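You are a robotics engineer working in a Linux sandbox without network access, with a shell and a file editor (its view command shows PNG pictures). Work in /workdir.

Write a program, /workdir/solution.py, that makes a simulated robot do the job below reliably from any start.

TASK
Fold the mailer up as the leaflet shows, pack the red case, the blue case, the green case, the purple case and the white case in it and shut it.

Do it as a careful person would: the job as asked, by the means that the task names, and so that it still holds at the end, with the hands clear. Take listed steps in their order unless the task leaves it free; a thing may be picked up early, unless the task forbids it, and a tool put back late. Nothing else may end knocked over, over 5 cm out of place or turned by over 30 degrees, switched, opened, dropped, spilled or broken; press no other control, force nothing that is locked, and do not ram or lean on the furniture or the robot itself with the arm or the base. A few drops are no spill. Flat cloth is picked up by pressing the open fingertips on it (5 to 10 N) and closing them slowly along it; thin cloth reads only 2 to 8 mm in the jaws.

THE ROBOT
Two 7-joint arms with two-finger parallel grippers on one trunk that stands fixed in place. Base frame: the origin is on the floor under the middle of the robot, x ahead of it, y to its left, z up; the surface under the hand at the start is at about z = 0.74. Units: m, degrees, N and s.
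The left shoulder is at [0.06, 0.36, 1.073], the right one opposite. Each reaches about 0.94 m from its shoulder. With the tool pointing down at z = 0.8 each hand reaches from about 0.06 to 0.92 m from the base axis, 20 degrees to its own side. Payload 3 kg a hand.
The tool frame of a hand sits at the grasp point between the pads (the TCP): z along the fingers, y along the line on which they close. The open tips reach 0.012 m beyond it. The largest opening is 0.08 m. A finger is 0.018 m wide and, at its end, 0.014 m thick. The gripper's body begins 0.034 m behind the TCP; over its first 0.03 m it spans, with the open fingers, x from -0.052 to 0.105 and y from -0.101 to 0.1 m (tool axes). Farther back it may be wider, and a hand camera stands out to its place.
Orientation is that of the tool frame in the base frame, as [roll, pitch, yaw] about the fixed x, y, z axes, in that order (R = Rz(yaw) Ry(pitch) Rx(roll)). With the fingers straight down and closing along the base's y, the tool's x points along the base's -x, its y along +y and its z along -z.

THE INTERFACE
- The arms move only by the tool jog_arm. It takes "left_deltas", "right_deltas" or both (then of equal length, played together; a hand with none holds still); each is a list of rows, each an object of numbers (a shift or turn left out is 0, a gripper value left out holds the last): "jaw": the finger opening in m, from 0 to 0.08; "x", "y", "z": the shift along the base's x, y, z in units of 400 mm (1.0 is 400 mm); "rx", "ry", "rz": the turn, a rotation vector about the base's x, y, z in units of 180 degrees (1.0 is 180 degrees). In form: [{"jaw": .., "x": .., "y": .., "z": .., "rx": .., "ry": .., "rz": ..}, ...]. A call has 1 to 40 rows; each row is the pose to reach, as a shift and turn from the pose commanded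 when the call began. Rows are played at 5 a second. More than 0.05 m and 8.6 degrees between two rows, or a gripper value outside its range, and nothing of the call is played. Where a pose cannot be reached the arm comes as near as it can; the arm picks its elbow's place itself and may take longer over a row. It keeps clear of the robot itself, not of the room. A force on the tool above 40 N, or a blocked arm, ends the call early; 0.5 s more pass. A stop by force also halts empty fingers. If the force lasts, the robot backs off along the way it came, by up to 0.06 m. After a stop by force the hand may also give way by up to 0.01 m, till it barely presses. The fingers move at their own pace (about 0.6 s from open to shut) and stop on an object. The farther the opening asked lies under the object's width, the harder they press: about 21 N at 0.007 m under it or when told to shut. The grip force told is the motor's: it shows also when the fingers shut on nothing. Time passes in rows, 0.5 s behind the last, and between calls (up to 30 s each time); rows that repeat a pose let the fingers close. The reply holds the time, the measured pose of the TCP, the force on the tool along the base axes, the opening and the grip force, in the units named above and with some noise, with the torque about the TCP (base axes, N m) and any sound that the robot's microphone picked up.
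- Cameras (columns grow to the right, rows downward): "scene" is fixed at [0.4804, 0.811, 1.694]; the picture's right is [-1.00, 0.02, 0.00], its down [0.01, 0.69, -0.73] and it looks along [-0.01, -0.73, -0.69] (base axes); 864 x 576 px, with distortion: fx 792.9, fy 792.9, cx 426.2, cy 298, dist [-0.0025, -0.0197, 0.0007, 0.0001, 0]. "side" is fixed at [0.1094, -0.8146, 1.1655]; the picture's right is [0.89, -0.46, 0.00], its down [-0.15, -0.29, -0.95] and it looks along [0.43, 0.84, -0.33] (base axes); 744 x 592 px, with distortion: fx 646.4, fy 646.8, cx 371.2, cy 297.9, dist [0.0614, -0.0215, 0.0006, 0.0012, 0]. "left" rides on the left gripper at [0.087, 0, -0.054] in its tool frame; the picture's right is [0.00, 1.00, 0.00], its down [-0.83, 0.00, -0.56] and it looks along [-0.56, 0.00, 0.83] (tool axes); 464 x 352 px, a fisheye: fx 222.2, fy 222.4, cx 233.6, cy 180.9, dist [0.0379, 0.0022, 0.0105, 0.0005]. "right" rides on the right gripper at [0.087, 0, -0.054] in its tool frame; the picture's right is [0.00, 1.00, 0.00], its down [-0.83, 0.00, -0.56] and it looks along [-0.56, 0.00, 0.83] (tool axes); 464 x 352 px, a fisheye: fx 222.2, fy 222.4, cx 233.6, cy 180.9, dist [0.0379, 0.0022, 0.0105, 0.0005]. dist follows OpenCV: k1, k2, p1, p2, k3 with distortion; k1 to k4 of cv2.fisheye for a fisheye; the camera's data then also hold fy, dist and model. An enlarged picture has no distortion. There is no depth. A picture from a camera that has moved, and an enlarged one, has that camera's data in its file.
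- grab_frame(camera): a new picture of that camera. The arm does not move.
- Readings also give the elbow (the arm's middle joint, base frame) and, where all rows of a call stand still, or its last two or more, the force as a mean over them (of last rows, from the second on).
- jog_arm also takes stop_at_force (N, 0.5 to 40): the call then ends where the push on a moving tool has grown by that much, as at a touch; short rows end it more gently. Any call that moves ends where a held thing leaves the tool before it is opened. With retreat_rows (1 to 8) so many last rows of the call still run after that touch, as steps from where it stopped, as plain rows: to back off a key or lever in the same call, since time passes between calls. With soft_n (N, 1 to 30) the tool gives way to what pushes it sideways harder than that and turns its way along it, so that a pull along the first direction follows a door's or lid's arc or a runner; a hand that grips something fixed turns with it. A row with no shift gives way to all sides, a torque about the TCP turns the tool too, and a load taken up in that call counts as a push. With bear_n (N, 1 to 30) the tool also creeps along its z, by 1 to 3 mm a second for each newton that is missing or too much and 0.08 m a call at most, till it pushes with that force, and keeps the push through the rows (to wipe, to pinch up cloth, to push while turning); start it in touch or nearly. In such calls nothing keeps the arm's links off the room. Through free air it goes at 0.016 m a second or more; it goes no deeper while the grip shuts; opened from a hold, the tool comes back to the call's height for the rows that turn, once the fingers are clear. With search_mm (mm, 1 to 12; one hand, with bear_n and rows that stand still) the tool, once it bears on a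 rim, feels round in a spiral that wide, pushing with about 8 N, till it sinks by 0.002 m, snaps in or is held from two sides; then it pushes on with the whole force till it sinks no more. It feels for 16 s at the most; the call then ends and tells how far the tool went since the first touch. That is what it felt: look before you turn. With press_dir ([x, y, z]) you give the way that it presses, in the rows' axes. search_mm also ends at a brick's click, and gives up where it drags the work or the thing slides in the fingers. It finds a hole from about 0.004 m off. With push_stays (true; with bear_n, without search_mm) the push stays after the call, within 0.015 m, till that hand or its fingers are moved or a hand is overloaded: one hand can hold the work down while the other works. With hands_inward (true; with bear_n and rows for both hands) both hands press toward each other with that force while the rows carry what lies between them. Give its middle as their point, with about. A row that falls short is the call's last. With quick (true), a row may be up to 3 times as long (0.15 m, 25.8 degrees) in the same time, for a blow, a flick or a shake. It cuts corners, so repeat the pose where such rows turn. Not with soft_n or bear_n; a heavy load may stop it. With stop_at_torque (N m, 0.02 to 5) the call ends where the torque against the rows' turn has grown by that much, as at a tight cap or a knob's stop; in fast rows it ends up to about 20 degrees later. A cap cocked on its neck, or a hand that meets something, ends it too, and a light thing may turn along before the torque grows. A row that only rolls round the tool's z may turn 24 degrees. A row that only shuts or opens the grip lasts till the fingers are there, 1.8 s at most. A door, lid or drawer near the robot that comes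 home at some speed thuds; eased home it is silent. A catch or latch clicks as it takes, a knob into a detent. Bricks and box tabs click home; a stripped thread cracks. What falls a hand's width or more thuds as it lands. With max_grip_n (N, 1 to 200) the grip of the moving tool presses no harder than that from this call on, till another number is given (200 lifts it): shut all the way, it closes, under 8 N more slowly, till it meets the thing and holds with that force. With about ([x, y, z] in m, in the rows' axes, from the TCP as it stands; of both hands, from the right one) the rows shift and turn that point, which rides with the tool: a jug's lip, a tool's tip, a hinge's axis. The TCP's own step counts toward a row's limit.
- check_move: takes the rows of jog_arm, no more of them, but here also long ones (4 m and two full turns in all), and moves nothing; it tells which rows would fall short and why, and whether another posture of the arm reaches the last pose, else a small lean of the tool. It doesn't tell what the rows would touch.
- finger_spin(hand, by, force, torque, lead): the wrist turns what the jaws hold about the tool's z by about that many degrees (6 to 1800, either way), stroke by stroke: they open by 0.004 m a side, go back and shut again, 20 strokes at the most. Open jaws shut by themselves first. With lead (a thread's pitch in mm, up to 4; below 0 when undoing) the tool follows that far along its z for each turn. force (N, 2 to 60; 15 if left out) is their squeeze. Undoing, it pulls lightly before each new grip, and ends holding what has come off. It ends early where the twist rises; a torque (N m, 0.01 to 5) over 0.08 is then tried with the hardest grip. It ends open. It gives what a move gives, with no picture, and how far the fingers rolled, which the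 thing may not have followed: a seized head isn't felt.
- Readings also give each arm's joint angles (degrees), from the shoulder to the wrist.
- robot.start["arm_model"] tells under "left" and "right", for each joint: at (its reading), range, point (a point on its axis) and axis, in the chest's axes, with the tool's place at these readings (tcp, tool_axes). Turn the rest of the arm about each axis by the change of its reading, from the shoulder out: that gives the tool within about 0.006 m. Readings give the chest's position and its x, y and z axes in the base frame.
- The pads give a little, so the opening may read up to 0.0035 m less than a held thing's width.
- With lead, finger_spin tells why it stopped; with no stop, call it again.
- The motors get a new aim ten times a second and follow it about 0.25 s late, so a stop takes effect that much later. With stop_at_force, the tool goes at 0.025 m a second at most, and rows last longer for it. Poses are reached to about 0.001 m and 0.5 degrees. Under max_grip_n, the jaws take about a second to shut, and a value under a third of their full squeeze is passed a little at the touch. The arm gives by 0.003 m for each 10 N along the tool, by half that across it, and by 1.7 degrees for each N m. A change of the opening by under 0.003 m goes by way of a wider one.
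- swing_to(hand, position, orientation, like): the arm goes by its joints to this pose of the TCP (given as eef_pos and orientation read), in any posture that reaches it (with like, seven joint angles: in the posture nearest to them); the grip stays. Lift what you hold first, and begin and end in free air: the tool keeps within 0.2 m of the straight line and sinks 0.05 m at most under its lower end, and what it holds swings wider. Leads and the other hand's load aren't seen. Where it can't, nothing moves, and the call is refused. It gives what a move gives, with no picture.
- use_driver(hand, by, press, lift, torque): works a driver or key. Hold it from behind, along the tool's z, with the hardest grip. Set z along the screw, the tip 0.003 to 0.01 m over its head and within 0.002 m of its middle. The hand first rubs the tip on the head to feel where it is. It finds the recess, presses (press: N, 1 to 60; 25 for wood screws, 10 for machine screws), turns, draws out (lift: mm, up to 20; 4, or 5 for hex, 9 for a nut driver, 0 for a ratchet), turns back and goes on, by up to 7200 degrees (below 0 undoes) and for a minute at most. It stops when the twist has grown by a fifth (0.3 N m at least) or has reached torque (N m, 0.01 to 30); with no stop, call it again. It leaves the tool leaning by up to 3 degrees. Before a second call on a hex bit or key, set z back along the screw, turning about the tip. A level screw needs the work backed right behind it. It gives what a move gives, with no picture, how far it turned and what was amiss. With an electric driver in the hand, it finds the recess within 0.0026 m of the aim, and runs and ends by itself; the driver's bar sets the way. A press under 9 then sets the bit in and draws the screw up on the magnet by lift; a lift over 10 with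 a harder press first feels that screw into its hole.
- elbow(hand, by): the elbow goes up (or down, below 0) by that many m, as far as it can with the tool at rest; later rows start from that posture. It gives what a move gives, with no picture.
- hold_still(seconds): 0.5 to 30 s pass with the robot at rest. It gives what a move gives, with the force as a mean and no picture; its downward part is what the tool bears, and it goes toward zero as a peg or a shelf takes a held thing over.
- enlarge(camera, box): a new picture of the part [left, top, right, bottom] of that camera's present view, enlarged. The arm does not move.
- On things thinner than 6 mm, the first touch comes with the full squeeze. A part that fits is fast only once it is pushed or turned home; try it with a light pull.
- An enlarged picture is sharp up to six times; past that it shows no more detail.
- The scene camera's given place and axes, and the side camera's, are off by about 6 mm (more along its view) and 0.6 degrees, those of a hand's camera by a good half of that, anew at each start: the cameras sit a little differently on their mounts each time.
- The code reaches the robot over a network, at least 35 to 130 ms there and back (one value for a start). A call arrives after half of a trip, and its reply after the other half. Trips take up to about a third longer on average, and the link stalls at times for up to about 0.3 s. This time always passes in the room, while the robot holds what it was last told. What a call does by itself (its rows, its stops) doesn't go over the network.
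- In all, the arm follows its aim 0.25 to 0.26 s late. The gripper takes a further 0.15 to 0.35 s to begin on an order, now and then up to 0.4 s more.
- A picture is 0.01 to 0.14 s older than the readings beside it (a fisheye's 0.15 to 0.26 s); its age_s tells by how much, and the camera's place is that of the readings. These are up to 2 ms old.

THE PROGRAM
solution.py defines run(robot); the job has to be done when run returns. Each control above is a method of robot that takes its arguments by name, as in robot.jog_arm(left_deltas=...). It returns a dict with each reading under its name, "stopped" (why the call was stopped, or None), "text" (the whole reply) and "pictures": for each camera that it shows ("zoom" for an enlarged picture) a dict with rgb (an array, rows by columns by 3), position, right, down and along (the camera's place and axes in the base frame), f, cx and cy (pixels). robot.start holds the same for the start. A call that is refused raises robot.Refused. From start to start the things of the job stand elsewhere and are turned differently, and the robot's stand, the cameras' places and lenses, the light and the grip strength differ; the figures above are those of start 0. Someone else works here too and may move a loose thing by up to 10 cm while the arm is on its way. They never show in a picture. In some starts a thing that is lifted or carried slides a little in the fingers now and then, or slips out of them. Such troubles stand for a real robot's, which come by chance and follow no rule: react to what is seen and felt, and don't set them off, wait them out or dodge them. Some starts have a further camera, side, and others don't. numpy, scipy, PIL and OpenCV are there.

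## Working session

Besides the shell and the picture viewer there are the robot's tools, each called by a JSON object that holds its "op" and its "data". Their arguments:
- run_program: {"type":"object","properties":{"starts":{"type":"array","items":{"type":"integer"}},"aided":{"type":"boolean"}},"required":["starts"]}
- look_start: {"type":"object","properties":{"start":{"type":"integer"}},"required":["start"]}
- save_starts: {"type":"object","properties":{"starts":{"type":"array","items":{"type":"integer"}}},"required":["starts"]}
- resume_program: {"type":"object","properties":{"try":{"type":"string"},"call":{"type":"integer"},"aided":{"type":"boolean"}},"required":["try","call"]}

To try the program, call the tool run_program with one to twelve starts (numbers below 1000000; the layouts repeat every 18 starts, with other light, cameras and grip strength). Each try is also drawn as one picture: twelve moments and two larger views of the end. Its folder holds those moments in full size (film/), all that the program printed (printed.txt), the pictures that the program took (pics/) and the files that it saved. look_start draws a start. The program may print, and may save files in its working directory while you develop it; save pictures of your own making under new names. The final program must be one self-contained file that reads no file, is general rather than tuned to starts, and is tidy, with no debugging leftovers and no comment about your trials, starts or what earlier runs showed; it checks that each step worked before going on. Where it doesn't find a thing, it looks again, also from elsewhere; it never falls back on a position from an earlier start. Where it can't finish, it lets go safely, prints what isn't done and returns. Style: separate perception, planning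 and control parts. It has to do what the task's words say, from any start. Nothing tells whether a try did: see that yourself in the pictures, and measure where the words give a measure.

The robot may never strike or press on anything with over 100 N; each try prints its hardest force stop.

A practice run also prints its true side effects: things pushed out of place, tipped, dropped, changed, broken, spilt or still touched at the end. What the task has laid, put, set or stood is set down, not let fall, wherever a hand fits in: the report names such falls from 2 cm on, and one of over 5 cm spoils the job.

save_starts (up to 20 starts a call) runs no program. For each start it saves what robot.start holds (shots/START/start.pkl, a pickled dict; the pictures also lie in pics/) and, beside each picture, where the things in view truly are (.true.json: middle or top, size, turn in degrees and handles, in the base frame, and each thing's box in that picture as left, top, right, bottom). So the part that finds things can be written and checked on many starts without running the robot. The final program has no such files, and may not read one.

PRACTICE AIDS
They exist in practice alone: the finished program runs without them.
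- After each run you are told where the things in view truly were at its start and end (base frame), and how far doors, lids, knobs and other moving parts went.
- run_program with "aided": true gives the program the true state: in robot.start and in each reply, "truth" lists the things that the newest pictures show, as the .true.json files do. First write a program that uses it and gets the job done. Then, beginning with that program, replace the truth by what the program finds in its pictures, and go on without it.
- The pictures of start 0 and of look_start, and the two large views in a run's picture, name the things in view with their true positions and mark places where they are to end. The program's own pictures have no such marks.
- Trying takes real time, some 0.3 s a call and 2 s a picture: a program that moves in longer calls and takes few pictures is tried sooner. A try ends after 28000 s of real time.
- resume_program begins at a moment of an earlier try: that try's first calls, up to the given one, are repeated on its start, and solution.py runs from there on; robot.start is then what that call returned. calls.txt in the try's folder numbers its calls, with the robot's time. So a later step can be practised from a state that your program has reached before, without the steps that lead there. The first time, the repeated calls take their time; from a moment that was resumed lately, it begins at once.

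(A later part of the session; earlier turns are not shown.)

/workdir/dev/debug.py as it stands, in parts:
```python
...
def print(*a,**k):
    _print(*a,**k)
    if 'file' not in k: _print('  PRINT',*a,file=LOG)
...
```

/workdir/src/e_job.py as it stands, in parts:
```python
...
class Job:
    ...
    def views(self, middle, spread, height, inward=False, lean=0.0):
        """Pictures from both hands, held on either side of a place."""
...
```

```bash
cd /workdir; cat src/e_job.py; cat mk; cat lg; cat dev/debug.py; cat dev/ed.py
```

```text
# ======================================================================================================================
# The job
# ======================================================================================================================

class Unfinished(Exception):
    """The job cannot be taken further."""


class Job:
    def __init__(self, robot):
        self.arms = Arms(robot)
        self.mailer = self.table = self.station = None
        self.cases, self.packed = {}, {}

    def stages(self):
        return [('finding the mailer and the cases', self.survey),
                ('folding up the sides', self.fold_sides),
                ('bringing the mailer to the edge of the table', self.go_to_station),
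                ('folding in the ears', self.fold_ears),
                ('folding and latching the front wall', self.fold_front),
                ('folding the wings', self.fold_wings),
                ('folding the flap and the back wall', self.fold_back),
                ('packing the cases', self.pack),
                ('shutting the lid', self.shut)]

    # ---- Looking ----

    def views(self, middle, spread, height, inward=False, lean=0.0):
        """Pictures from both hands, held on either side of a place."""
        with suppress(Hitch):
            self.arms.travel({hand: Pose(vec(middle[0], middle[1] + side * spread, height), tool(90 * side if inward else 180, lean), 80)
                              for hand, side in (('left', 1), ('right', -1))})
        views = [self.arms.view(hand) for hand in SHOULDER]
        self.arms.raise_elbows()
        return views

    def wide_views(self, x=580):
        return self.views((x, 0), 150, 330, lean=-12)

    def near_views(self, focus=PIVOT):
        return self.views(placed(focus, self.mailer.pose), 130, TRAVEL_HEIGHT, inward=True)

    def low_views(self):
        return self.views(placed(PIVOT, self.mailer.pose) - (60, 0), 130, 150)

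    def survey(self):
        for x in 580, 480, 680:
            views = self.wide_views(x)
            fit = fit_mailer(views, search_mailer(views, Mailer(vec(600, 0, 0)), range(-180, 180, 6)))
            self.mailer = fit.mailer
            if fit.matched > 0.3:
                views += self.low_views() + self.near_views()
                fit = fit_mailer(views, self.mailer, calibrate=True)
                self.mailer, self.arms.mounts = fit.mailer, fit.mounts
                self.cases = find_cases(views, CASES, vec(620, 0), vec(300, 420))
                self.table = map_table(views, self.mailer, self.cases.values())
                if fit.matched > 0.75 and self.table:
                    break
        else:
            raise Unfinished('the mailer or the edge of the table was not found')
        for name in CASES:
            if name not in self.cases:
                self.search_case(name)
        self.station = choose_station(self.table, self.mailer)

    def look(self, *unsure):
        """Measures where the mailer and the loose cases are now, and the folds that have just been worked on."""
        views = []
        focus = vec(0, np.clip(PANELS[unsure[0]].hinge[1], -40, 100)) if {'front wall', 'flap'} & set(unsure) else PIVOT
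        for vantage in partial(self.near_views, focus), self.low_views, self.wide_views:
            views += vantage()
            fit = refit_mailer(views, self.mailer, unsure)
            if fit.matched > 0.6:
                self.mailer = fit.mailer
                for name, case in self.cases.items():
                    self.cases.update(find_cases(views, [name], case.pose[:2], 110))
                return
        raise Unfinished('the mailer could not be made out')

    def search_case(self, name):
        """Looks all over the table for a case that is not where it was thought to be."""
        middle = placed(PIVOT, self.mailer.pose)
        for vantage in [self.near_views, self.wide_views] + [partial(self.views, (x, middle[1]), 210, 200) for x in (700, 560, 430)]:
            found = find_cases(vantage(), [name], vec(620, 0), vec(300, 420))
            if found:
                self.cases.update(found)
                return
        raise Unfinished(f'the {name} case was not found')

    # ---- Trying ----

    def hands(self, side=None):
        """The hand on a side of the mailer and the other one, in a frame in which that side is +x."""
        side = side or lead_side(self.station)
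        frame = Frame(self.mailer.pose, side)
        return [Hand(self.arms, hand_at(self.mailer.pose, s), frame) for s in (side, -side)]

    def make_way(self, hand, poses):
        if goals := self.arms.way_for(hand, poses):
            self.arms.move({other: [self.arms.aims[other].at_height(200), goal] for other, goal in goals.items()})

    def let_go(self):
        """Opens fingers that hold card, and lifts the working hand off while the mailer is still held down."""
        for name in SHOULDER:
            hand = Hand(self.arms, name)
            with suppress(Hitch):
                if self.arms.readings[f'{name}_grasp_force'] > 5 and hand.opening > 0.8:
                    hand.grip(hand.opening + 18)
                if self.arms.pinned and self.arms.pinned[0] != name:
                    hand.go(hand.aim.at_height(max(hand.aim.at[2], 110)), step=15)

    def attempt(self, action, expected, done, tries=4):
        """Repeats an action, which should leave the folds as expected, till a look shows that it is done."""
        for _ in range(tries):
            if done():
                return
            self.make_room()
            try:
                action()
            except Hitch as hitch:
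                print(f'Looking again: {hitch}')
            self.let_go()
            self.mailer = self.mailer.moved(folds=expected)
            self.look(*expected)
        if not done():
            raise Unfinished(f'it did not work in {tries} tries')

    def fold(self, name):
        return self.mailer.folds.get(name, 0)

    # ---- Folding ----

    def fold_sides(self):
        for side in 1, -1:
            name = f'side{side:+}'

            def action():
                lead, helper = self.hands(side)
                helper.pin_card(0, 28)
                fold_panel(lead, 96.5, 0, 37.5, self.fold(name), 160, 12)

            self.attempt(action, {name: 93, f'front ear{side:+}': -36, f'back ear{side:+}': -36}, lambda: self.fold(name) > 76, 6)

    def fold_ears(self):
        for side in 1, -1:
            ears = {f'front ear{side:+}': -1, f'back ear{side:+}': 1}

            def action():
                lead, helper = self.hands(side)
                helper.pin_card(0, 24, 44)
                for name, end in ears.items():
                    if self.fold(name) < 74:
                        fold_ear(lead, end)
                right_side(lead)

            self.attempt(action, dict.fromkeys(ears, 87), lambda: min(map(self.fold, ears)) >= 74)

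    def at_station(self):
        off = self.mailer.pose - self.station
        return abs(self.table.depth(self.mailer.pose[:2]) - 85) < 9 and np.hypot(*off[:2]) < 25 and abs(wrap(off[2])) < 5

    def go_to_station(self):
        def action():
            slide = plan_slide(self.mailer.pose, self.station)
            self.make_way(slide.hand, [Frame(pose).to_table(slide.grip) for pose in [self.mailer.pose, *slide.poses[::-4][::-1]]])
            slide_mailer(self.arms, self.mailer, slide)
            self.mailer = self.mailer.moved(self.station)

        self.attempt(action, {}, self.at_station)

    def fold_front(self):
        def action():
            lead, helper = self.hands()
            helper.pin_card(85, 28, 80)
            raise_front(lead, *map(self.fold, ('front wall', 'wall top', 'inner wall')))
            press_inner_wall(lead)
            squeeze_front(lead)
            helper.go(helper.aim.at_height(70), Pose(vec(-170, 60, TRAVEL_HEIGHT), tool(180)))
            latch_front(lead)

        self.attempt(action, {'front wall': 90, 'wall top': 82, 'inner wall': 97}, lambda: self.fold('front wall') > 80, 1)

    def fold_wings(self):
        for side in 1, -1:
            name = f'wing{side:+}'

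            def action():
                lead, helper = self.hands(side)
                helper.pin_card(155, 28, 40)
                fold_panel(lead, 91.8, 155, 30, self.fold(name), 158, 10)

            self.attempt(action, {name: 95}, lambda: self.fold(name) > 80, 6)

    def fold_back(self):
        def flap():
            lead, helper = self.hands()
            hold_front_wall(helper, 4.5)
            crease_flap(lead)
            tip_mailer(helper, 0)

        def back_wall():
            lead, helper = self.hands()
            hold_front_wall(helper, 4.5)
            raise_back_wall(lead, helper)

        self.attempt(flap, {'flap': 65}, lambda: self.fold('flap') > 45)
        self.attempt(back_wall, {'back wall': 24}, lambda: self.fold('back wall') > 14)

    def shut(self):
        def action():
            lead, helper = self.hands()
            lower_lid(lead, helper, self.fold('back wall'))
            tuck_flap(lead)

        self.attempt(action, {'back wall': 90, 'lid': 90}, lambda: self.fold('lid') > 84, 1)

    # ---- Moving cases ----

    def reserved(self):
        """Distance of each cell of the table from the room that the folding still needs."""
        if self.at_station():
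            polygons = [placed(STATION_ROOM, self.mailer.pose)]
        else:
            narrow = self.mailer.moved(folds={'side+1': 90, 'side-1': 90})
            polygons = [placed(STATION_ROOM, self.station)] + plan_slide(self.mailer.pose, self.station).swept(narrow)
        if min(self.fold('side+1'), self.fold('side-1')) <= 76:
            polygons += [placed(SIDES_ROOM, self.mailer.pose)]
        if self.fold('front wall') < 20:
            polygons += [placed(EARS_ROOM, pose) for pose in (self.mailer.pose, self.station)]
        return clearance(self.table.grid, self.table.grid.mask(polygons))

    def obstacles(self, name):
        return Obstacles(self.table, self.mailer, [case for case in self.cases.values() if case.name != name])

    def make_room(self):
        """Moves loose cases out of the way of the folding."""
        for _ in range(12):
            reserved = self.reserved()
            in_the_way = [name for name, case in self.cases.items() if self.table.grid.value(reserved, case.outline()).min() < 4]
            if not in_the_way:
                return
            name = min(in_the_way, key=lambda name: choose_grasp(self.cases[name], self.obstacles(name))[1])
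            try:
                self.park(name, reserved)
            except Hitch as hitch:
                print(f'Looking again: {hitch}')
                self.look()
        raise Unfinished('the cases could not be moved out of the way')

    def approach(self, name):
        """Brings a hand over a case, as its own camera then sees it. Returns the grasp."""
        for _ in range(6):
            case = self.cases[name]
            grasp = choose_grasp(case, self.obstacles(name))[0]
            self.arms.travel({grasp.hand: grasp.pose(case.pose, 80, 52)})
            seen = find_cases([self.arms.view(grasp.hand)], [name], case.pose[:2], 110).get(name)
            if not seen:
                self.search_case(name)
                continue
            self.cases[name] = seen
            turn = wrap(seen.pose[2] - grasp.azimuth, 90)
            if np.linalg.norm(seen.pose[:2] - case.pose[:2]) < 10 and abs(turn) < 10:
                return replace(grasp, azimuth=grasp.azimuth + turn)
        raise Hitch(f'the {name} case was not where it had been seen')

    def park(self, name, reserved):
        grasp = self.approach(name)
        case = self.cases[name]
        parking = choose_parking(self.table, case, grasp.hand, self.obstacles(name), reserved)
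        if parking is None:
            raise Unfinished(f'there is no room to put the {name} case aside')
        place, azimuth = parking[0], grasp.azimuth if grasp.lean else parking[1]
        goal = replace(grasp, azimuth=azimuth).pose(place, GRIP_HEIGHT)
        self.make_way(grasp.hand, [goal])
        move_case(Hand(self.arms, grasp.hand), grasp.pose(case.pose, GRIP_HEIGHT), [], goal)
        self.cases[name] = Case(name, vec(*place, azimuth))

    def pack(self):
        for name in CASES:
            for _ in range(5):
                try:
                    self.pack_case(name)
                    break
                except Hitch as hitch:
                    print(f'Looking again: {hitch}')
                    self.look()
            else:
                raise Unfinished(f'the {name} case could not be packed')
        self.look()

    def pack_case(self, name):
        if choose_grasp(self.cases[name], self.obstacles(name))[0].lean > 2:
            self.park(name, self.reserved())
        grasp = self.approach(name)
        case = self.cases[name]
        free = [slot for slot in SLOTS if all(np.linalg.norm(placed(slot, self.mailer.pose) - packed.pose[:2]) > 25
                                              for packed in self.packed.values())]
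        slot = min(free, key=lambda slot: (not slot[0], np.linalg.norm(placed(slot, self.mailer.pose) - case.pose[:2])))
        azimuth = self.mailer.pose[2] - 90 if slot[0] else self.mailer.pose[2] + 180 * (grasp.hand != hand_at(self.mailer.pose, 1))
        goal = Pose(vec(*placed(slot, self.mailer.pose), GRIP_HEIGHT + CARD), tool(azimuth))
        way = [grasp.pose(point, CARRY_HEIGHT) for point in way_round_lid(self.mailer, case.pose)]
        self.make_way(grasp.hand, [*way, goal])
        move_case(Hand(self.arms, grasp.hand), grasp.pose(case.pose, GRIP_HEIGHT), way, goal)
        self.packed[name] = replace(self.cases.pop(name), pose=vec(*goal.at[:2], azimuth))


def run(robot):
    job = Job(robot)
    stages = job.stages()
    for number, (_, stage) in enumerate(stages):
        try:
            stage()
        except (Unfinished, Hitch) as trouble:
            job.let_go()
            print(f'Stopped, since {trouble}. Not done: ' + '; '.join(name for name, _ in stages[number:]) + '.')
            return
    print('The mailer is folded, packed and shut.')
#!/usr/bin/env python3
"""mk final | mk dev [last] | mk dev last run first [extra.py]"""
import sys,glob,pickle,zlib,base64
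src=''.join(open(f).read() for f in sorted(glob.glob('/workdir/src/[a-e]_*.py')))
a=sys.argv[1:]; extra=''.join(open(x).read() for x in a if x.endswith('.py')); a=[x for x in a if not x.endswith('.py')]
if a[0]=='dev':
    last=int(a[1]) if len(a)>1 else 8; first=0; st=None
    if len(a)>2:
        d=glob.glob('/workdir/runs/'+a[2]+'*')[0]; first=int(a[3]); S=pickle.load(open(d+'/states.pkl','rb'))[first]
        st=base64.b64encode(zlib.compress(pickle.dumps(S))).decode(); print('resume',d,'call',S['n'])
    src+=open('/workdir/dev/debug.py').read()+f'FIRST,LAST,STATE={first},{last},{st!r}\n'+extra
compile(src,'solution.py','exec'); open('/workdir/solution.py','w').write(src)
#!/bin/bash
# lg run [stage-regex] : log of stages; lg run : summary
for d in /workdir/runs/$1*; do echo "== $(basename $d)"
if [ -z "$2" ]; then grep -E '^#### (FAILED|END|CRASH)|PRINT|  mailer|TRUE|passed its|blocked|leant|out of reach|OOR|heard: .*thud|held thing|^ *File|Error' $d/log.txt | cut -c1-200
else awk -v p="^#### ($2) " '/^####/{on=($0~p)} on' $d/log.txt | grep -vE "${3:-travel|lift:}" | cut -c1-190; fi; done


# ---------------- development wrapper ----------------
import pickle, sys, base64, time, traceback
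np.set_printoptions(precision=1, suppress=True, linewidth=220)
LOG=open('log.txt','w')
def log(*a): print(*a,file=LOG); LOG.flush()
TN={'front wall':'front wall','wall top':'wall top','inner wall':'inner wall','back wall':'back wall','lid':'lid','flap':'lid flap'}
for _s,_w in ((1,'right'),(-1,'left')):
    TN.update({f'side{_s:+}':_w+' side',f'front ear{_s:+}':_w+' front ear',f'back ear{_s:+}':_w+' back ear',f'wing{_s:+}':_w+' lid wing'})
def short(n): return ''.join(w[0] for w in n.replace('+1','').replace('-1','').split())+('+' if '+' in n else '-' if '-' in n else '')
class Spy:
    def __init__(s,robot,n=0):
        s.r=robot; s.Refused=robot.Refused; s.n=n; s.T={}; s.now={}; s.job=None; s.last={}; s.t=0
        s.start=robot.start
        if 'left_eef_pos' not in s.start: s.start=robot.hold_still(seconds=.5); s.n+=1
        s.take(s.start)
    def take(s,r):
        s.now={t['name']:t for t in r.get('truth') or []}; s.T.update(s.now); s.t=r.get('time',s.t)
    def truth(s):
        m=s.T.get('mailer')
        if not m: return None
        return Mailer(vec(*np.array(m['centre'][:2])*1000,m['yaw']),{k:s.T['mailer '+v]['now'] for k,v in TN.items() if 'mailer '+v in s.T})
    def __getattr__(s,name):
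        def call(**kw):
            r=getattr(s.r,name)(**kw); s.n+=1; s.take(r)
            if 'time' not in r: return r
            f=sys._getframe(1); names=[]; fr=None
            while f:
                c=f.f_code.co_name; o=f.f_locals.get('self')
                if isinstance(o,Hand) and fr is None: fr=o.frame
                if c not in ('move','go','run','attempt','call','<lambda>','action') and f.f_code.co_filename==Job.look.__code__.co_filename: names.append(c)
                f=f.f_back
            fr=fr or (Frame(s.job.mailer.pose) if s.job and s.job.mailer else Frame())
            o=f"{s.n} {s.t:.0f}s {'<'.join(names[:2])}"
            for h in SHOULDER:
                if h+'_deltas' in kw or np.linalg.norm(r[h+'_wrist_force'])>2.5:
                    p=fr.turn.T@(np.array(r[h+'_eef_pos'])*1000-TABLE_Z*UP-fr.origin); F=fr.turn.T@np.array(r.get(h+'_mean force',r[h+'_wrist_force']))
                    o+=f" |{h[0]} {p[0]:.0f},{p[1]:.1f},{p[2]:.1f} F{F[0]:.0f},{F[1]:.0f},{F[2]:.0f} j{r[h+'_opening']*1000:.1f}" if h+'_deltas' in kw else f" |{h[0]} y{p[1]:.1f} F{np.linalg.norm(F):.0f}"
            if name=='swing_to' or 'other arm' in r['text']: o+=' J'+str([np.round(r[h+'_joint angles']).astype(int).tolist() for h in SHOULDER])
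            m=s.truth()
            if m:
                ch={k:v for k,v in m.folds.items() if abs(v-s.last.get(k,0))>=2}; s.last.update(ch)
                o+=' | '+' '.join(f'{short(k)}={v:.0f}' for k,v in ch.items())
                if 'pose' not in s.last or np.abs(wrap(m.pose-s.last['pose'])).max()>1.5 or abs(s.T['mailer']['tilt']-s.last['tilt'])>1.5:
                    s.last['pose']=m.pose; s.last['tilt']=s.T['mailer']['tilt']; q=fr.turn.T@(vec(*m.pose[:2],0)-fr.origin); o+=f" M{q[0]:.1f},{q[1]:.1f},{m.pose[2]:.0f} t{s.last['tilt']}"
            extra=[l.replace('out of reach, approached as far as the arm can','OOR').replace('the force on the tool passed its limit','passed its').replace('(the readings are from after the stop); the commanded pose is now the measured one','')[:130] for l in r['text'].split('\n') if l.strip() and not l.startswith(('left_','right_','time:','chest','left joints','right joints','stops so far'))]
            extra=['touch' if 'as much as was asked' in l else l for l in extra]
            log(o,*extra); return r
        return call
    def snap(s,name,cam='side',at=(0,0,30),size=300):
        try: c=s.r.grab_frame(camera=cam)['pictures'][cam]
        except s.Refused: cam='scene'; c=s.r.grab_frame(camera=cam)['pictures'][cam]
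        m=s.truth() or s.job.mailer; d=vec(*placed(at[:2],m.pose),at[2]+TABLE_Z)/1000-c['position']; z=d@c['along']
        u=c['cx']+c['f']*(d@c['right'])/z; v=c['cy']+c['f']*(d@c['down'])/z
        H,W=c['rgb'].shape[:2]; w=c['f']*size/2000/z; hh=w*H/W; u=np.clip(u,w,W-w); v=np.clip(v,hh,H-hh)
        im=np.ascontiguousarray(s.r.enlarge(camera=cam,box=[int(u-w),int(v-hh),int(u+w),int(v+hh)])['pictures']['zoom']['rgb'][...,::-1]); s.n+=2
        cv2.putText(im,name,(5,22),0,0.7,(0,255,255),2); cv2.imwrite(f's_{s.n:03d}.png',im)
TRUE_FOLDS=False; SPY=None; VIEWS=[]
_view=Arms.view
def view(self,hand):
    v=_view(self,hand); VIEWS.append(dict(n=SPY.n,hand=hand,pic={k:x for k,x in v.picture.items()},opening=self.opening(hand),mount=v.mount,grey=v.grey,T=dict(SPY.T),guess=SPY.job.mailer and (SPY.job.mailer.pose,SPY.job.mailer.folds))); return v
Arms.view=view
_refit=refit_mailer
def refit_mailer(views,guess,unsure=()):
    t=time.process_time(); f=_refit(views,guess,unsure); m=SPY.truth(); o=f'  FIT {len(views)}v matched {f.matched:.2f} cpu {time.process_time()-t:.1f}'
    if m: o+=f' err {wrap(f.mailer.pose-m.pose)} '+' '.join(f"{short(k)}={v:.0f}/{m.folds.get(k,-99):.0f}" for k,v in f.mailer.folds.items() if k in unsure or abs(v-m.folds.get(k,0))>6)
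    else: o+=f' {f.mailer.pose} '+' '.join(f"{short(k)}={f.mailer.folds[k]:.0f}" for k in unsure)
    if m and TRUE_FOLDS: f.mailer.folds.update({k:max(0,m.folds[k]) for k in f.mailer.folds if k in m.folds}); f.matched=max(f.matched,.61)
    log(o); return f
_find=find_cases
def find_cases(views,names,centre,reach,*a,**k):
    F=_find(views,names,centre,reach,*a,**k); o=''
    for n in names:
        t=SPY.T.get(n+' case'); c=F.get(n)
        if c is None:
            if len(views)!=2: o+=f' {n}:none'
        elif t:
            e=np.linalg.norm(c.pose[:2]-np.array(t['centre'][:2])*1000); a_=wrap(c.pose[2]-t['yaw'],90)
            if e>3 or abs(a_)>4 or len(views)==1: o+=f' {n}:{c.pose[:2].round()} m{c.merit:.2f} e{e:.1f} a{a_:.0f}'
    if o: log('  CASES',o)
    return F
_print=print
def print(*a,**k):
    _print(*a,**k)
    if 'file' not in k: _print('  PRINT',*a,file=LOG)
def state(job):
    plain=lambda o:{k:v for k,v in vars(o).items()}
    t=job.table
    return dict(mailer=job.mailer and plain(job.mailer),cases={n:plain(c) for n,c in job.cases.items()},packed={n:plain(c) for n,c in job.packed.items()},
        table=t and (np.packbits(t.free),t.edge),mounts=job.arms.mounts,greys=job.arms.greys,n=SPY.n,
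        rest={k:v for k,v in vars(job).items() if k not in ('arms','mailer','cases','packed','table')})
def restore(job,S):
    job.mailer=Mailer(**S['mailer']); job.cases={n:Case(**c) for n,c in S['cases'].items()}; job.packed={n:Case(**c) for n,c in S['packed'].items()}
    g=Grid((200,-600),(1100,600),3.0); job.table=Table(g,np.unpackbits(S['table'][0])[:g.shape[0]*g.shape[1]].reshape(g.shape).astype(bool),S['table'][1])
    job.arms.mounts=S['mounts']; job.arms.greys=S['greys']; vars(job).update(S['rest'])
def run(robot):
    global SPY
    import zlib
    S=STATE and pickle.loads(zlib.decompress(base64.b64decode(STATE)))
    SPY=Spy(robot,S['n'] if S else 0); SPY.job=job=Job(SPY); states={}
    if S: restore(job,S)
    try:
        for k,(name,stage) in list(enumerate(job.stages()))[FIRST:LAST+1]:
            states[k]=state(job); log(f'#### {k} {name} (call {SPY.n}, {SPY.t:.0f} s)'); stage()
            if k==0: log('  mailer',job.mailer.pose,'edge',job.table.edge,'station',job.station,'lead',lead_side(job.station))
        states[LAST+1]=state(job); log('#### END',SPY.n,f'{SPY.t:.0f} s')
    except (Unfinished,Hitch) as e:
        log('#### FAILED',e); print('FAILED',e); job.let_go()
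    except Exception:
        log('#### CRASH',traceback.format_exc()); raise
    finally:
        pickle.dump(states,open('states.pkl','wb')); pickle.dump(VIEWS,open('views.pkl','wb'))
        m=SPY.truth()
        if m: log('  TRUE',' '.join(f'{short(k)}={v:.0f}' for k,v in m.folds.items()),'|',' '.join(f"{n[0]}{Frame(m.pose).from_table(Pose(np.array(SPY.T[n+' case']['centre'])*1000-740*UP,np.eye(3))).at.round()}" for n in CASES if n+' case' in SPY.T))
B,C,D,J,A='src/b_see.py','src/c_plan.py','src/d_ctrl.py','src/e_job.py','src/a_geom.py'
def sub(f,a,b):
    s=open(f).read(); assert s.count(a)==1,(f,s.count(a),a); open(f,'w').write(s.replace(a,b))
def between(f,a,b,new):
    """replace from a up to (not including) b"""
    s=open(f).read(); assert s.count(a)==1,(f,s.count(a),a); i=s.index(a); j=s.index(b,i+1) if b else len(s); open(f,'w').write(s[:i]+new+s[j:])
```

```bash
cd /workdir; ./lg 066_start4 '8' 'travel'; ls runs/ | tail -40
```

```text
== 066_start4
#### 8 shutting the lid (call 333, 785 s)
335 791s swing_elbow<pin J[[26, -7, -14, 148, -3, 39, -75], [6, -4, 40, 153, -38, 21, 85]] | 
337 794s lower<touch |r -85,-65.8,54.0 F0,0,-0 j0.0 | 
338 796s touch<pin |r -85,-66.3,49.2 F-0,-0,0 j0.0 |  touch
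339 799s pin<lower_lid |r -85,-66.1,48.7 F-4,-2,19 j0.0 | 
341 803s lower<lower_lid |l 61,157.0,53.3 F-0,1,-0 j80.0 |r y-66.3 F20 | 
342 807s lower_lid<shut |l 61,14.0,143.7 F0,0,-0 j80.0 |r y-66.6 F18 | l=9
343 809s lower_lid<shut |l 61,17.8,113.4 F0,1,3 j80.0 |r y-65.9 F19 | f=79
344 812s lower_lid<shut |l 61,-0.5,104.7 F1,-2,14 j80.0 |r y-66.4 F21 | l=19 f=66
345 815s lower_lid<shut |l y-0.3 F14 |r -189,-20.3,128.3 F-1,-1,-0 j0.0 | 
346 817s lower_lid<shut |l y-0.8 F11 |r -76,22.2,178.1 F0,0,0 j0.0 | l=21
347 819s lower_lid<shut |r -79,3.5,140.6 F1,-1,4 j0.0 | l=31
348 822s lower_lid<shut |l -62,-28.1,77.7 F0,-0,-1 j80.0 |r 77,-37.8,92.7 F0,1,0 j0.0 | l=66 f=64 M-2.2,1.1,-93 t0
349 823s lower_lid<shut |l 62,-28.8,72.9 F0,0,0 j80.0 | 
350 824s lower_lid<shut |l y-28.6 F3 |r -191,-21.4,129.4 F-0,0,-1 j0.0 | l=64
351 825s tuck_flap<shut |l 61,-28.8,71.3 F-1,1,2 j80.0 | 
352 826s tuck_flap<shut |l 62,-23.2,73.9 F1,0,5 j71.9 | l=59 f=71 M1.1,-1.0,-92 t0
353 828s tuck_flap<shut |l 61,-22.1,72.0 F1,1,5 j67.5 | f=83
354 830s tuck_flap<shut |l 61,-19.1,72.0 F0,1,5 j52.3 | l=57 f=116 M0.7,-7.0,-92 t0 stopped in row 3 (left hand): the held thing left the tool; the commanded pose is now the measured one
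355 831s tuck_flap<shut |l 62,-20.6,68.6 F1,-0,10 j57.2 | f=70
356 833s tuck_flap<shut |l 62,-17.1,69.0 F0,2,11 j51.6 | f=75 M0.5,-9.0,-91 t0 stopped in row 3 (left hand): the held thing left the tool; the commanded pose is now the measured one
357 835s tuck_flap<shut |l 61,-16.9,73.6 F4,0,14 j54.1 | l=51 f=70
358 836s tuck_flap<shut |l 61,-16.1,75.0 F4,0,18 j53.9 | 
359 837s tuck_flap<shut |l 61,-15.9,74.6 F5,-1,20 j54.3 | 
360 838s tuck_flap<shut |l 60,-15.1,74.0 F3,2,23 j54.9 | l=55 f=67
361 840s tuck_flap<shut |l 60,-12.6,72.4 F4,2,21 j58.5 | bw=84 l=57 f=89 be-=89 M-2.6,-10.8,-91 t0
362 841s tuck_flap<shut |l 59,-13.5,71.1 F3,3,25 j58.5 | 
363 842s tuck_flap<shut |l 59,-13.1,70.5 F3,2,28 j58.7 | l=60
364 844s tuck_flap<shut |l 60,-17.2,69.7 F1,2,23 j67.2 | l=62 f=75
365 845s tuck_flap<shut |l 59,-13.1,74.0 F3,5,33 j68.1 | bw=79 f=72
366 847s tuck_flap<shut |l 60,-18.8,79.7 F-1,1,9 j64.9 | l=45 f=80 M-1.9,-14.9,-91 t0
367 849s grip<let_go |l 428,106.5,79.5 F0,0,1 j79.7 | bw=82 l=51 f=64 M424.0,43.0,-90 t0
  FIT 2v matched 0.56 cpu 7.9 err [26.   3.2  2.3] w+=103/94 w-=105/94 bw=87/51 l=5/35
  FIT 4v matched 0.44 cpu 16.7 err [24.6  2.3 -0.1] w+=104/94 w-=104/94 bw=92/51 l=-4/35
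  FIT 6v matched 0.58 cpu 22.4 err [ 6.4  1.  -0.2] w+=103/94 w-=106/94 bw=62/51 l=25/35
052_start4
053_start0
053_start13
053_start15
053_start2
053_start3
053_start7
054_start4
055_start0
055_start3
055_start4
055_start7
056_start13
056_start3
056_start4
057_start4
058_start0
058_start13
058_start3
058_start4
059_start0
059_start13
059_start3
059_start4
060_start4
061_start0
062_start0
063_start0
063_start13
063_start3
063_start4
064_start0
064_start13
064_start4
065_start0
065_start13
065_start4
066_start0
066_start13
066_start4
```

```bash
cd /workdir; ls runs/05[0-2]*; cat runs/052*/log.txt | cut -c1-200 | tail -60
```

```text
runs/050_start4:
calls.txt
film
film.png
log.txt
pics
printed.txt
s_01.png
s_02.png
s_03.png
solution.py

runs/051_start4:
calls.txt
film
film.png
log.txt
pics
printed.txt
s_01.png
s_02.png
s_03.png
solution.py

runs/052_start4:
calls.txt
film
film.png
log.txt
pics
printed.txt
s_01.png
s_02.png
s_03.png
s_04.png
solution.py
start t=504 |l [-190.5  -19.   128.8] F[-0.8  0.6 -0.9] j0.0 |r [ 62.1 -12.2  65.1] F[ 0.5 -0.2 10.2] j52.3 |M[0. 0. 1.] -77.0 t0 | bw=87 llw=92 l=72 lf=117 rlw=103
al 15 g6.8 M[ 4.5 -0.   0.4] t=506 |r [ 62.5 -17.1  58.1] F[0.3 0.1 7.2] j58.0 |M[0. 0. 1.] -77.0 t0 | bw=89 llw=92 l=82 lf=99 rlw=103
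al 13 g7.3 M[4.1 0.4 0. ] t=507 |r [ 62.4 -18.   56.4] F[-1.8 -1.3  8.5] j58.3 |M[0. 0. 1.] -77.0 t0 | bw=90 llw=92 l=83 lf=98 rlw=103
al 11 g7.0 M[ 5.1  0.2 -0.1] t=508 |r [ 62.  -18.1  55.3] F[ 1.5 -1.7  9. ] j58.0 |M[0. 0. 1.] -77.0 t0 | bw=89 llw=92 l=85 lf=96 rlw=103
open t=510 |r [ 62.6 -21.   53.8] F[-0.5  1.3  3.1] j64.2 |M[ 1.  -0.2  1. ] -77.0 t0 | bw=89 l=89 lf=90 rlw=103
al 7 t=511 |r [ 62.2 -20.1  55.4] F[ 1.  -1.   8.7] j64.0 |M[-0.2 -1.   1. ] -77.0 t0 | bw=89 l=92 lf=88 rlw=103
al 4 t=512 |r [ 62.3 -20.1  54. ] F[ 1.3 -0.8  9. ] j64.0 |M[-0.2 -1.   1. ] -77.0 t0 | bw=89 l=94 lf=86 rlw=103
al 1 t=513 |r [ 62.2 -20.2  53.5] F[ 1.3 -1.  13.6] j63.5 |M[-0.2 -1.   1. ] -77.0 t0 | bw=89 l=94 lf=86 rlw=103
al -1 t=514 |r [ 62.2 -19.9  53.1] F[ 1.7 -1.6 17.1] j63.6 |M[-0.2 -1.   1. ] -77.0 t0 | bw=89 l=94 lf=85 rlw=103
al -3 t=515 |r [ 62.  -18.8  52.4] F[ 2.6 -4.2 20.3] j63.4 |M[0. 0. 1.] -77.0 t0 | bw=89 l=95 lf=85 rlw=103
up t=519 |r [ 62.7 -23.7 126.4] F[0.  0.  0.2] j64.0 |M[-0.2 -1.   1. ] -77.0 t0 | llw=92 l=93 lf=86 rlw=103
up t=519 |r [ 62.7 -23.7 126.4] F[0.  0.  0.2] j64.0 |M[-0.2 -1.   1. ] -77.0 t0 | llw=92 l=93 lf=86 rlw=103
later t=530 |r [ 62.6 -23.6 126.4] F[ 0.4  0.7 -0.2] j64.0 |M[-0.2 -1.   1. ] -77.0 t0 | llw=92 l=93 lf=86 rlw=103
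```

```bash
cd /workdir; for r in 045 050 051; do echo == $r; cat runs/${r}_*/log.txt | cut -c1-200 | tail -42; done; tail -60 runs/050_start4/solution.py
```

```text
== 045
start t=474 |l [-83.8 -67.3  48.7] F[-2.4  1.6 18.9] j0.0 |r [ 61.6  18.5 111.9] F[0.1 0.5 1.6] j79.9 |M[0. 0. 2.] -75.0 t0 | l=8 lf=81 rbe=89 rlw=103
seated t=476 |l [-83.7 -67.4  48.7] F[-1.5  0.2 20.8] j0.0 |r [ 62.   -1.9 102. ] F[-0.3  0.1  8.4] j79.9 |M[ 0.7 -1.2  1. ] -75.0 t0 | llw=92 l=23 lf=66 rlw=103
left off t=481 |l [-191.5  -20.1  122.4] F[ 0.4 -0.  -0.3] j0.0 |r [ 61.9  -2.  101.3] F[0.  0.  7.2] j79.9 |M[ 0.7 -1.2  1. ] -75.0 t0 | llw=92 l=23 lf=66 rbe=90 rlw=103
40 t=483 |r [ 62.5 -19.2  74.8] F[0.5 0.2 4.6] j79.9 |M[0.3 1.  1. ] -75.0 t0 | l=46 lf=66 rbe=90 rlw=103
19 t=485 |r [ 62.2 -24.7  75.8] F[0.4 3.  8.3] j79.9 |M[-0.4 -9.2  1. ] -78.0 t0 | l=55 lf=54 rbe=90 rlw=103
f 62 g3.9 M[ 6.4  1.5 -0.8] t=486 |r [ 62.4 -19.5  73.6] F[ 0.7  0.1 12.1] j70.1 |M[  0.1 -11.4   1. ] -79.0 t0 | l=51 lf=79 rbe=90 rlw=103
f 78 g3.0 M[ 5.1  1.  -1.4] t=488 |r [ 62.6 -18.1  72.2] F[ 1.  -0.9 11.3] j64.4 |M[ -0.2 -12.4   1. ] -79.0 t0 | l=51 lf=91 rbe=90 rlw=103
   ! ['stopped in row 3 (right hand): the held thing left the tool; the commanded pose is now the measured one']
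f 90 g1.5 M[0.3 0.4 0. ] t=489 |r [ 62.7 -16.1  73.1] F[-0.6 -0.   3.1] j59.5 |M[ -0.5 -13.3   1. ] -78.0 t0 | bw=90 l=50 lf=89 rbe=90 rlw=103
f 103 g22.7 M[ 7.2  2.  -1.6] t=490 |r [ 62.  -14.4  71.4] F[ 4.2  0.  14.9] j58.7 |M[ -1.4 -13.1   1. ] -78.0 t0 | bw=86 l=55 lf=89 rbe=89 rlw=103
al 17 g22.2 M[ 7.5 -0.2 -2.4] t=491 |r [ 61.9 -14.3  69.2] F[ 3.3 -0.9 14.5] j58.7 |M[ -1.4 -13.1   1. ] -78.0 t0 | bw=84 l=59 lf=89 rbe=89 rlw=103
al 15 g22.8 M[ 8.1 -0.1 -2.8] t=492 |r [ 61.5 -15.3  67.1] F[ 1.1  0.4 15.1] j58.7 |M[ -1.4 -13.1   1. ] -78.0 t0 | bw=84 l=61 lf=89 rbe=89 rlw=103
al 13 g22.0 M[ 8.6  0.4 -2.7] t=493 |r [ 61.3 -16.5  65.3] F[ 1.8 -0.5 16. ] j58.6 |M[ -2.4 -12.8   1. ] -78.0 t0 | l=62 lf=90 rbe=89 rlw=103
== 050
start t=481 |l [-192.2  -18.9  122.3] F[-0.8  0.5 -1. ] j0.0 |r [ 61.3  -0.7 101.2] F[-0.1 -0.8  7.6] j79.9 |M[0. 0. 1.] -75.0 t0 | llw=92 l=23 lf=66 rlw=103
over t=484 |l [-77.3   2.6 140.8] F[0.8 0.7 1.9] j0.0 |r [61.3 -1.5 97.9] F[-0.1  0.7 -0.8] j79.9 |M[ 1.  -0.3  2. ] -75.0 t0 | llw=92 l=31 lf=66 rlw=103
20 t=488 |l [-77.5 -40.2  88. ] F[-0.1  0.   1. ] j0.0 |r [ 62.7 -30.5  72.9] F[ 1.4 -0.4 -0.4] j79.9 |M[ 0.7 -1.2  2. ] -76.0 t0 | llw=92 l=70 lf=66 rlw=103
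D t=489 |r [ 62.7 -30.2  69.2] F[-0.  -0.8  3. ] j79.8 |M[ 0.7 -1.2  1. ] -76.0 t0 | llw=92 l=73 lf=66 rlw=103
left off t=490 |l [-191.4  -19.5  128.8] F[0.2 0.3 0.8] j0.0 |r [ 62.8 -30.2  69. ] F[0.9 0.1 2.3] j79.9 |M[ 0.7 -1.2  1. ] -76.0 t0 | l=73 lf=66 rlw=103
f 62 g0.1 M[ 0.8 -0.1 -0.3] t=492 |r [ 62.  -23.1  66.7] F[-0.  -0.4  1.9] j64.9 |M[ 0.4 -2.2  1. ] -76.0 t0 | l=74 lf=68 rlw=103
f 78 g0.5 M[ 0.6 -0.1  0. ] t=494 |r [ 62.6 -22.2  63.9] F[ 0.5 -0.   0.7] j60.4 |M[0.5 1.9 1. ] -75.0 t0 | l=76 lf=68 rlw=103
f 90 g0.5 M[0.5 0.1 0. ] t=495 |r [ 61.6 -21.6  63.8] F[-0.1 -0.2  2.5] j55.8 |M[-0.6  5.3  1. ] -75.0 t0 | l=76 lf=68 rlw=103
f 103 g0.5 M[0.1 0.1 0.2] t=497 |r [ 62.  -19.3  62.8] F[ 0. -1.  2.] j50.5 |M[-0.6  9.5  1. ] -74.0 t0 | l=78 lf=65 rlw=103
al 17 g0.8 M[-0.3 -0.3  0.6] t=498 |r [ 62.9 -20.9  60.6] F[ 0.5 -1.1  3.4] j50.5 |M[-0.1 11.4  1. ] -75.0 t0 | l=79 lf=60 rlw=103
al 15 g1.1 M[-2.7 -0.1  0.3] t=499 |r [ 62.7 -21.7  59.6] F[ 1.6 -2.7  8.8] j50.8 |M[-0.1 11.4  1. ] -75.0 t0 | l=80 lf=57 rlw=103
al 13 g0.4 M[-2.7  0.6  0.1] t=500 |r [ 62.3 -21.6  57.8] F[-0.  -4.   9.6] j50.6 |M[-0.5 13.6  1. ] -74.0 t0 | l=81 lf=56 rlw=103
== 051
start t=490 |l [-191.7  -21.8  128.8] F[-0.7  0.6 -0.9] j0.0 |r [ 62.5 -27.8  68.9] F[ 0.5 -0.2  1.7] j79.9 |M[0. 0. 1.] -76.0 t0 | bw=91 l=73 lf=66 rlw=103
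ready t=492 |r [ 61.1 -30.6  69.2] F[ 0.3 -0.4  1.4] j79.9 |M[-0.7 -2.9  1. ] -77.0 t0 | bw=90 l=64 lf=66 rlw=103
f 62 g3.2 M[ 2.6 -0.   0.2] t=494 |r [ 61.8 -24.7  72.4] F[-0.2  1.2  3.9] j72.1 |M[-0.2 -5.1  1. ] -78.0 t0 | l=62 lf=76 rlw=103
f 74 g3.9 M[ 2.5  0.2 -0.3] t=495 |r [ 61.6 -23.7  69.8] F[ 0.5 -0.6  3. ] j66.6 |M[-0.2 -5.1  1. ] -78.0 t0 | l=62 lf=89 rlw=103
f 86 g3.9 M[ 1.8  0.3 -1.1] t=496 |r [ 61.5 -22.5  67.8] F[ 0.6 -0.   4.3] j61.5 |M[-0.5 -6.1  1. ] -77.0 t0 | l=62 lf=100 rlw=103
f 96 g2.7 M[1.7 0.2 0.1] t=497 |r [ 62.2 -21.5  66.4] F[-0.4  0.5  3.1] j57.5 |M[ 0.5 -6.3  1. ] -77.0 t0 | l=64 lf=108 rlw=103
   ! ['stopped in row 3 (right hand): the held thing left the tool; the commanded pose is now the measured one']
f 106 g2.7 M[ 0.8  0.2 -0.4] t=498 |r [ 62.3 -19.5  66.1] F[-0.6  0.2  0.8] j50.3 |M[ 0.5 -6.3  1. ] -77.0 t0 | l=64 lf=121 rlw=103
al 24 g4.0 M[ 2.7  0.4 -0.5] t=500 |r [ 61.5 -16.7  70.4] F[-0.3  0.1  5.9] j51.0 |M[-0.5 -6.1  1. ] -77.0 t0 | l=63 lf=120 rlw=103
al 22 g4.0 M[ 2.1  0.3 -0.1] t=501 |r [ 61.8 -17.5  69.6] F[0.1 0.4 4.6] j51.0 |M[-0.5 -6.1  1. ] -77.0 t0 | l=66 lf=120 rlw=103
al 19 g4.9 M[ 3.5  0.1 -0.3] t=502 |r [ 61.4 -17.8  68.2] F[ 0.2 -0.7  6.5] j51.0 |M[-0.5 -6.1  1. ] -77.0 t0 | l=68 lf=119 rlw=103
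al 16 g6.1 M[ 4.9  0.6 -0.2] t=503 |r [ 61.5 -18.7  67.3] F[ 0.6 -0.4  8.8] j51.8 |M[-0.5 -6.1  1. ] -77.0 t0 | l=69 lf=118 rlw=103
al 13 g8.4 M[ 6.3  0.6 -0.4] t=504 |r [ 61.4 -19.4  65.3] F[ 0.4  1.  10.5] j52.1 |M[-0.5 -6.1  1. ] -77.0 t0 | l=72 lf=117 rlw=103
    for t in np.arange(21,top+.1,3):
        p,Q,J=c.pose(*c.at(t,9),np.interp(t,[20,45,80],[6,4,1.5]))
        if J<last-3.2 or t+3>top: last=J; W.append((p,Q,J))
        else: W.append((p,Q))
        if t in (30,60,90,120,150) or t+3>top:
            b.go(**{h:W}); W=[]; b.st(' %d '%t+gs(b,h),[h])
    if snap: b.snap('over',*snap)
    b.still(dwell)
    p,Q,J=c.pose(*c.at(min(top,90),9)); p2,Q2,J2=c.pose(L*.9,L*.6)
    b.go(**{h:[(p,Q,J)]*2+[(p2,Q2,J2)]*2}); b.st(' back',[h])
    c.sink=0; c.give=0; p2,Q2,J2=c.pose(L*.9,L*.6)
    b.go(**{h:[(p2+2*UP,Q2),(p2+80*UP,R)]},step=15); b.st(' done',[h])
def e2(a): return np.array([np.cos(np.radians(a)),np.sin(np.radians(a))])
def lidpt(bw,l,s=103.3): return np.array([56.5,1.4])+37.5*e2(bw)+s*e2(bw+l)+1.4*e2(bw+l-90)
def padpose(x,y,z,roll,J,s=1):
    Q=rot('x',roll); return (np.array([x,y,z])+Q@np.array([0,-J/2,12.2]),Q@slab(s),J)
def pick(b,h,name,slot,az):
    t=b.th[name]; c=b.M.T@(np.array(t['centre'])*1000-b.o); yaw=t['yaw']-np.degrees(np.arctan2(b.M[1,0],b.M[0,0]))
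    a=-90+(yaw+45)%90-45; R=tool(a); p=np.array([c[0],c[1],22])
    b.go(**{h:[(p+90*UP,R,60),(p+30*UP,R)]}); b.take(b.robot.grab_frame(camera=h))
    t=b.th[name]; c2=b.M.T@(np.array(t['centre'])*1000-b.o); log(name,c,c2); p=np.array([c2[0],c2[1],22])
    b.go(**{h:[(p+30*UP,R),(p,R)]},step=20); b.go(**{h:[(p,R,0)]*4},max_grip_n=200)
    b.go(**{h:[(p+70*UP,R)]}); b.still(1); log([l for l in b.r['text'].split('\n') if 'mean' in l],b.r[h+'_opening'])
    R=tool(az); q=np.array([slot[0],slot[1],25])
    b.go(**{h:[(q+67*UP,R),(q+35*UP,R),(q+4*UP,R)]},step=25); b.go(**{h:(q-3*UP,R)},step=1,stop_at_force=2); b.st('set',[h])
    b.go(**{h:[(None,None,43)]*3+[(q+80*UP,R)]},step=25)
def nosepose(x,bw,l,low=11,roll=0,J=80):
    c=lidpt(bw,l); c=c-2.5*np.clip((80-bw)/50,0,1)*e2(bw+l)
    return padpose(x,c[0],c[1]-low,roll,J)
def cap(x,bw,al,f=None,d=42,r=18,J=80,under=0,sink=0,roll=None):
    ps=180-al; A=lidpt(bw,ps-bw,103.3-d); N=lidpt(bw,ps-bw)-1.4*e2(ps-90)
    Bp=N+r*e2(ps+(f or 103))+1.4*e2(ps+(f or 103)-90); v=A-Bp
    rho=max(0,np.degrees(np.arctan2(v[1],v[0]))) if roll is None else roll
    if f: J=np.hypot(*v)
    p,R,J=padpose(x,A[0],A[1]-sink,rho,J)
    return p,R,J-under
def toppin(b,h,x,lean=20,n=20):
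    R=tool(-90,lean); Q=rot('x',lean); p=np.array([x,-57.9,39.6])+Q@np.array([0,-4.5,12.2])
    b.go(**{h:[(p+(0,-10,70),R,0),(p+10*UP,R),(p+4*UP,R)]})
    b.go(**{h:(p-5*UP,R)},step=1,stop_at_force=2); b.st('touch %s'%p,[h])
    b.hold(h,n,press_dir=[0,0,-1]); b.st('pin',[h])
def nose(al,bw=90): return lidpt(bw,180-al-bw)
def tuckpose(x,al,f,u,D,r=20):
    ps=180-al; A=lidpt(90,ps-90,103.3-D); N=lidpt(90,ps-90)-1.4*e2(ps-90); v=A-(N+r*e2(ps+f)+1.4*e2(ps+f-90))
    p,R,J=padpose(x,A[0],A[1]-2,np.degrees(np.arctan2(v[1],v[0])),np.hypot(*v)); return p,R,J-u
def run(robot):
    b=B(robot); b.take(robot.grab_frame(camera='side')); b.frame(); b.only=['lid','back wall']; b.st('start'); h='right'; x=62; D=52; K=55
    def T(al,dz=0): c=nose(al); return ((-78,c[0],c[1]+12.2+dz),slab(-1,6),0)
    b.go(left=[((-190,20,190),slab(-1,6)),T(70,30),T(70,3)]); b.go(left=[T(a) for a in (67,64,61,58)]); b.st('over')
    A=np.arange(56,19,-3)
    b.go(left=[T(a) for a in A],right=[cap(x,90,a,d=D,sink=-2,roll=np.interp(a,[20,40,56],[-5,0,-5])) for a in A]); b.st('20')
    b.snap('20','side',(30,-30,50),200)
    b.go(right=[padpose(x,*(lidpt(90,71,103.3-D)-(0,2)),-5,80)]*2,step=4); b.st('D',[h])
    b.go(left=[T(20,25),((-190,-20,130),slab(-1))]); b.st('left off')
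    for f,u in ((62,0),(78,1),(90,2),(103,3)):
        b.go(right=[tuckpose(x,19,f,u,D)]*3,max_grip_n=200); b.st('f %d '%f+gs(b,h),[h])
    b.snap('J','side',(30,-30,50),200)
    for al in (17,15,13):
        b.go(right=[tuckpose(x,al,103,3,D)[:2]]*2,ang=2); b.st('al %d '%al+gs(b,h),[h])
    b.snap('in','side',(30,-30,50),200)
```

View /workdir/runs/066_start4/film.png

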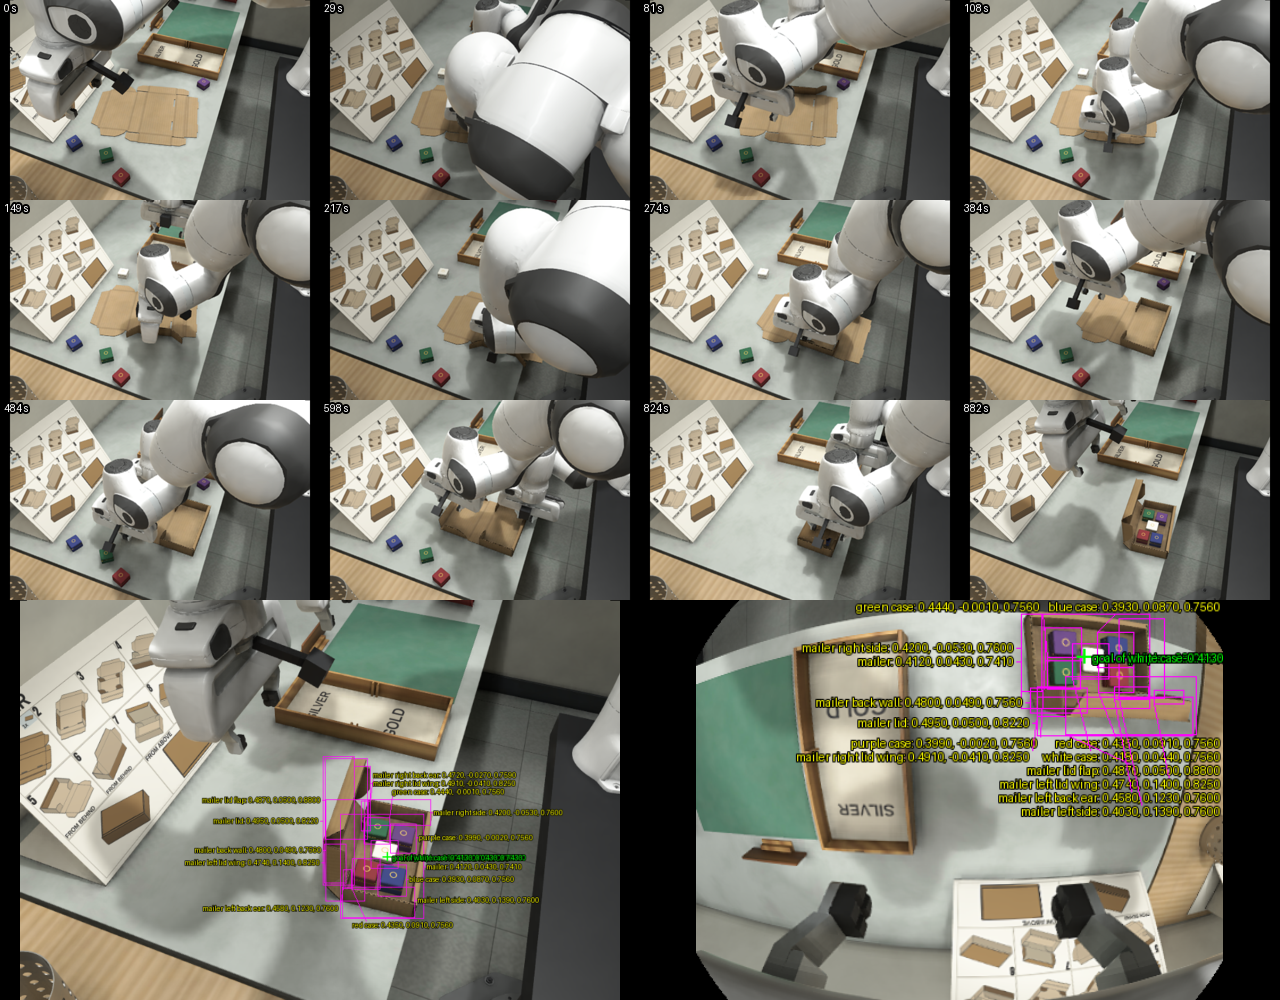

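```bash
cd /workdir; python3 - <<'E'
import pickle
V=pickle.load(open('runs/066_start4/views.pkl','rb'))
T=V[-1]['T']
for k,v in T.items():
    if 'mailer' in k and ('flap' in k or k=='mailer' or 'inner' in k or k.endswith('lid')) or 'white' in k: print(k,v)
E
tail -5 runs/052_start4/calls.txt | cut -c1-300; cat runs/052_start4/printed.txt | tail; grep -c . runs/066_start4/calls.txt; grep -n "heard" runs/066_start4/log.txt | cut -c1-200; ls /workdir /workdir/x /workdir/dev
```

```text
mailer {'name': 'mailer', 'centre': [0.412, 0.043, 0.741], 'size': [0.193, 0.113, 0.003], 'yaw': -85.0, 'tilt': 0, 'foot_top_z': [0.74, 0.743]}
white case {'name': 'white case', 'centre': [0.418, 0.044, 0.756], 'size': [0.037, 0.037, 0.026], 'yaw': 94.0, 'tilt': 0, 'foot_top_z': [0.743, 0.769]}
mailer lid {'name': 'mailer lid', 'centre': [0.495, 0.05, 0.822], 'moves': 'turns', 'axis': [0.09, -1.0, 0.0], 'pivot': [0.491, 0.05, 0.77], 'now': 34.6, 'shut_open': [90.0, 0.0]}
mailer lid flap {'name': 'mailer lid flap', 'centre': [0.487, 0.05, 0.88], 'handles': [[0.481, 0.049, 0.884]], 'moves': 'turns', 'axis': [0.09, -1.0, 0.0], 'pivot': [0.499, 0.051, 0.873], 'now': 64.0, 'shut_open': [90.0, 0.0]}
mailer inner wall {'name': 'mailer inner wall', 'centre': [0.375, 0.044, 0.761], 'handles': [[0.375, 0.044, 0.751]], 'moves': 'turns', 'axis': [0.01, 1.0, 0.0], 'pivot': [0.374, 0.044, 0.779], 'now': 96.1, 'shut_open': [90.0, 0.0]}
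263 515.0 s enlarge
264 519.2 s jog_arm
265 519.3 s enlarge
266 529.9 s hold_still
267 530.0 s enlarge
376
162:161 394s pin<pin_card |l -64,155.1,15.8 F-4,-7,25 j40.7 |  heard: click, click
/workdir:
dev
lg
mk
pics
runs
shots
show
solution.py
src
start0
v
x

/workdir/dev:
debug.py
e1.py
e10.py
e11.py
e12.py
e13.py
e14.py
e15.py
e16.py
e17.py
e18.py
e19.py
e2.py
e20.py
e21.py
e22.py
e23.py
e24.py
e25.py
e26.py
e27.py
e28.py
e29.py
e3.py
e30.py
e31.py
e32.py
e4.py
e5.py
e6.py
e7.py
e8.py
e9.py
ed.py
g1.py
g2.py
lay.py
lib.py
load.py
mont.py
rect.py
steps.py
t1.py
t2.py
t3.py
t4.py
t5.py
t6.py
t7.py
vw.py

/workdir/x:
f1.py
near.py
near2.py
```

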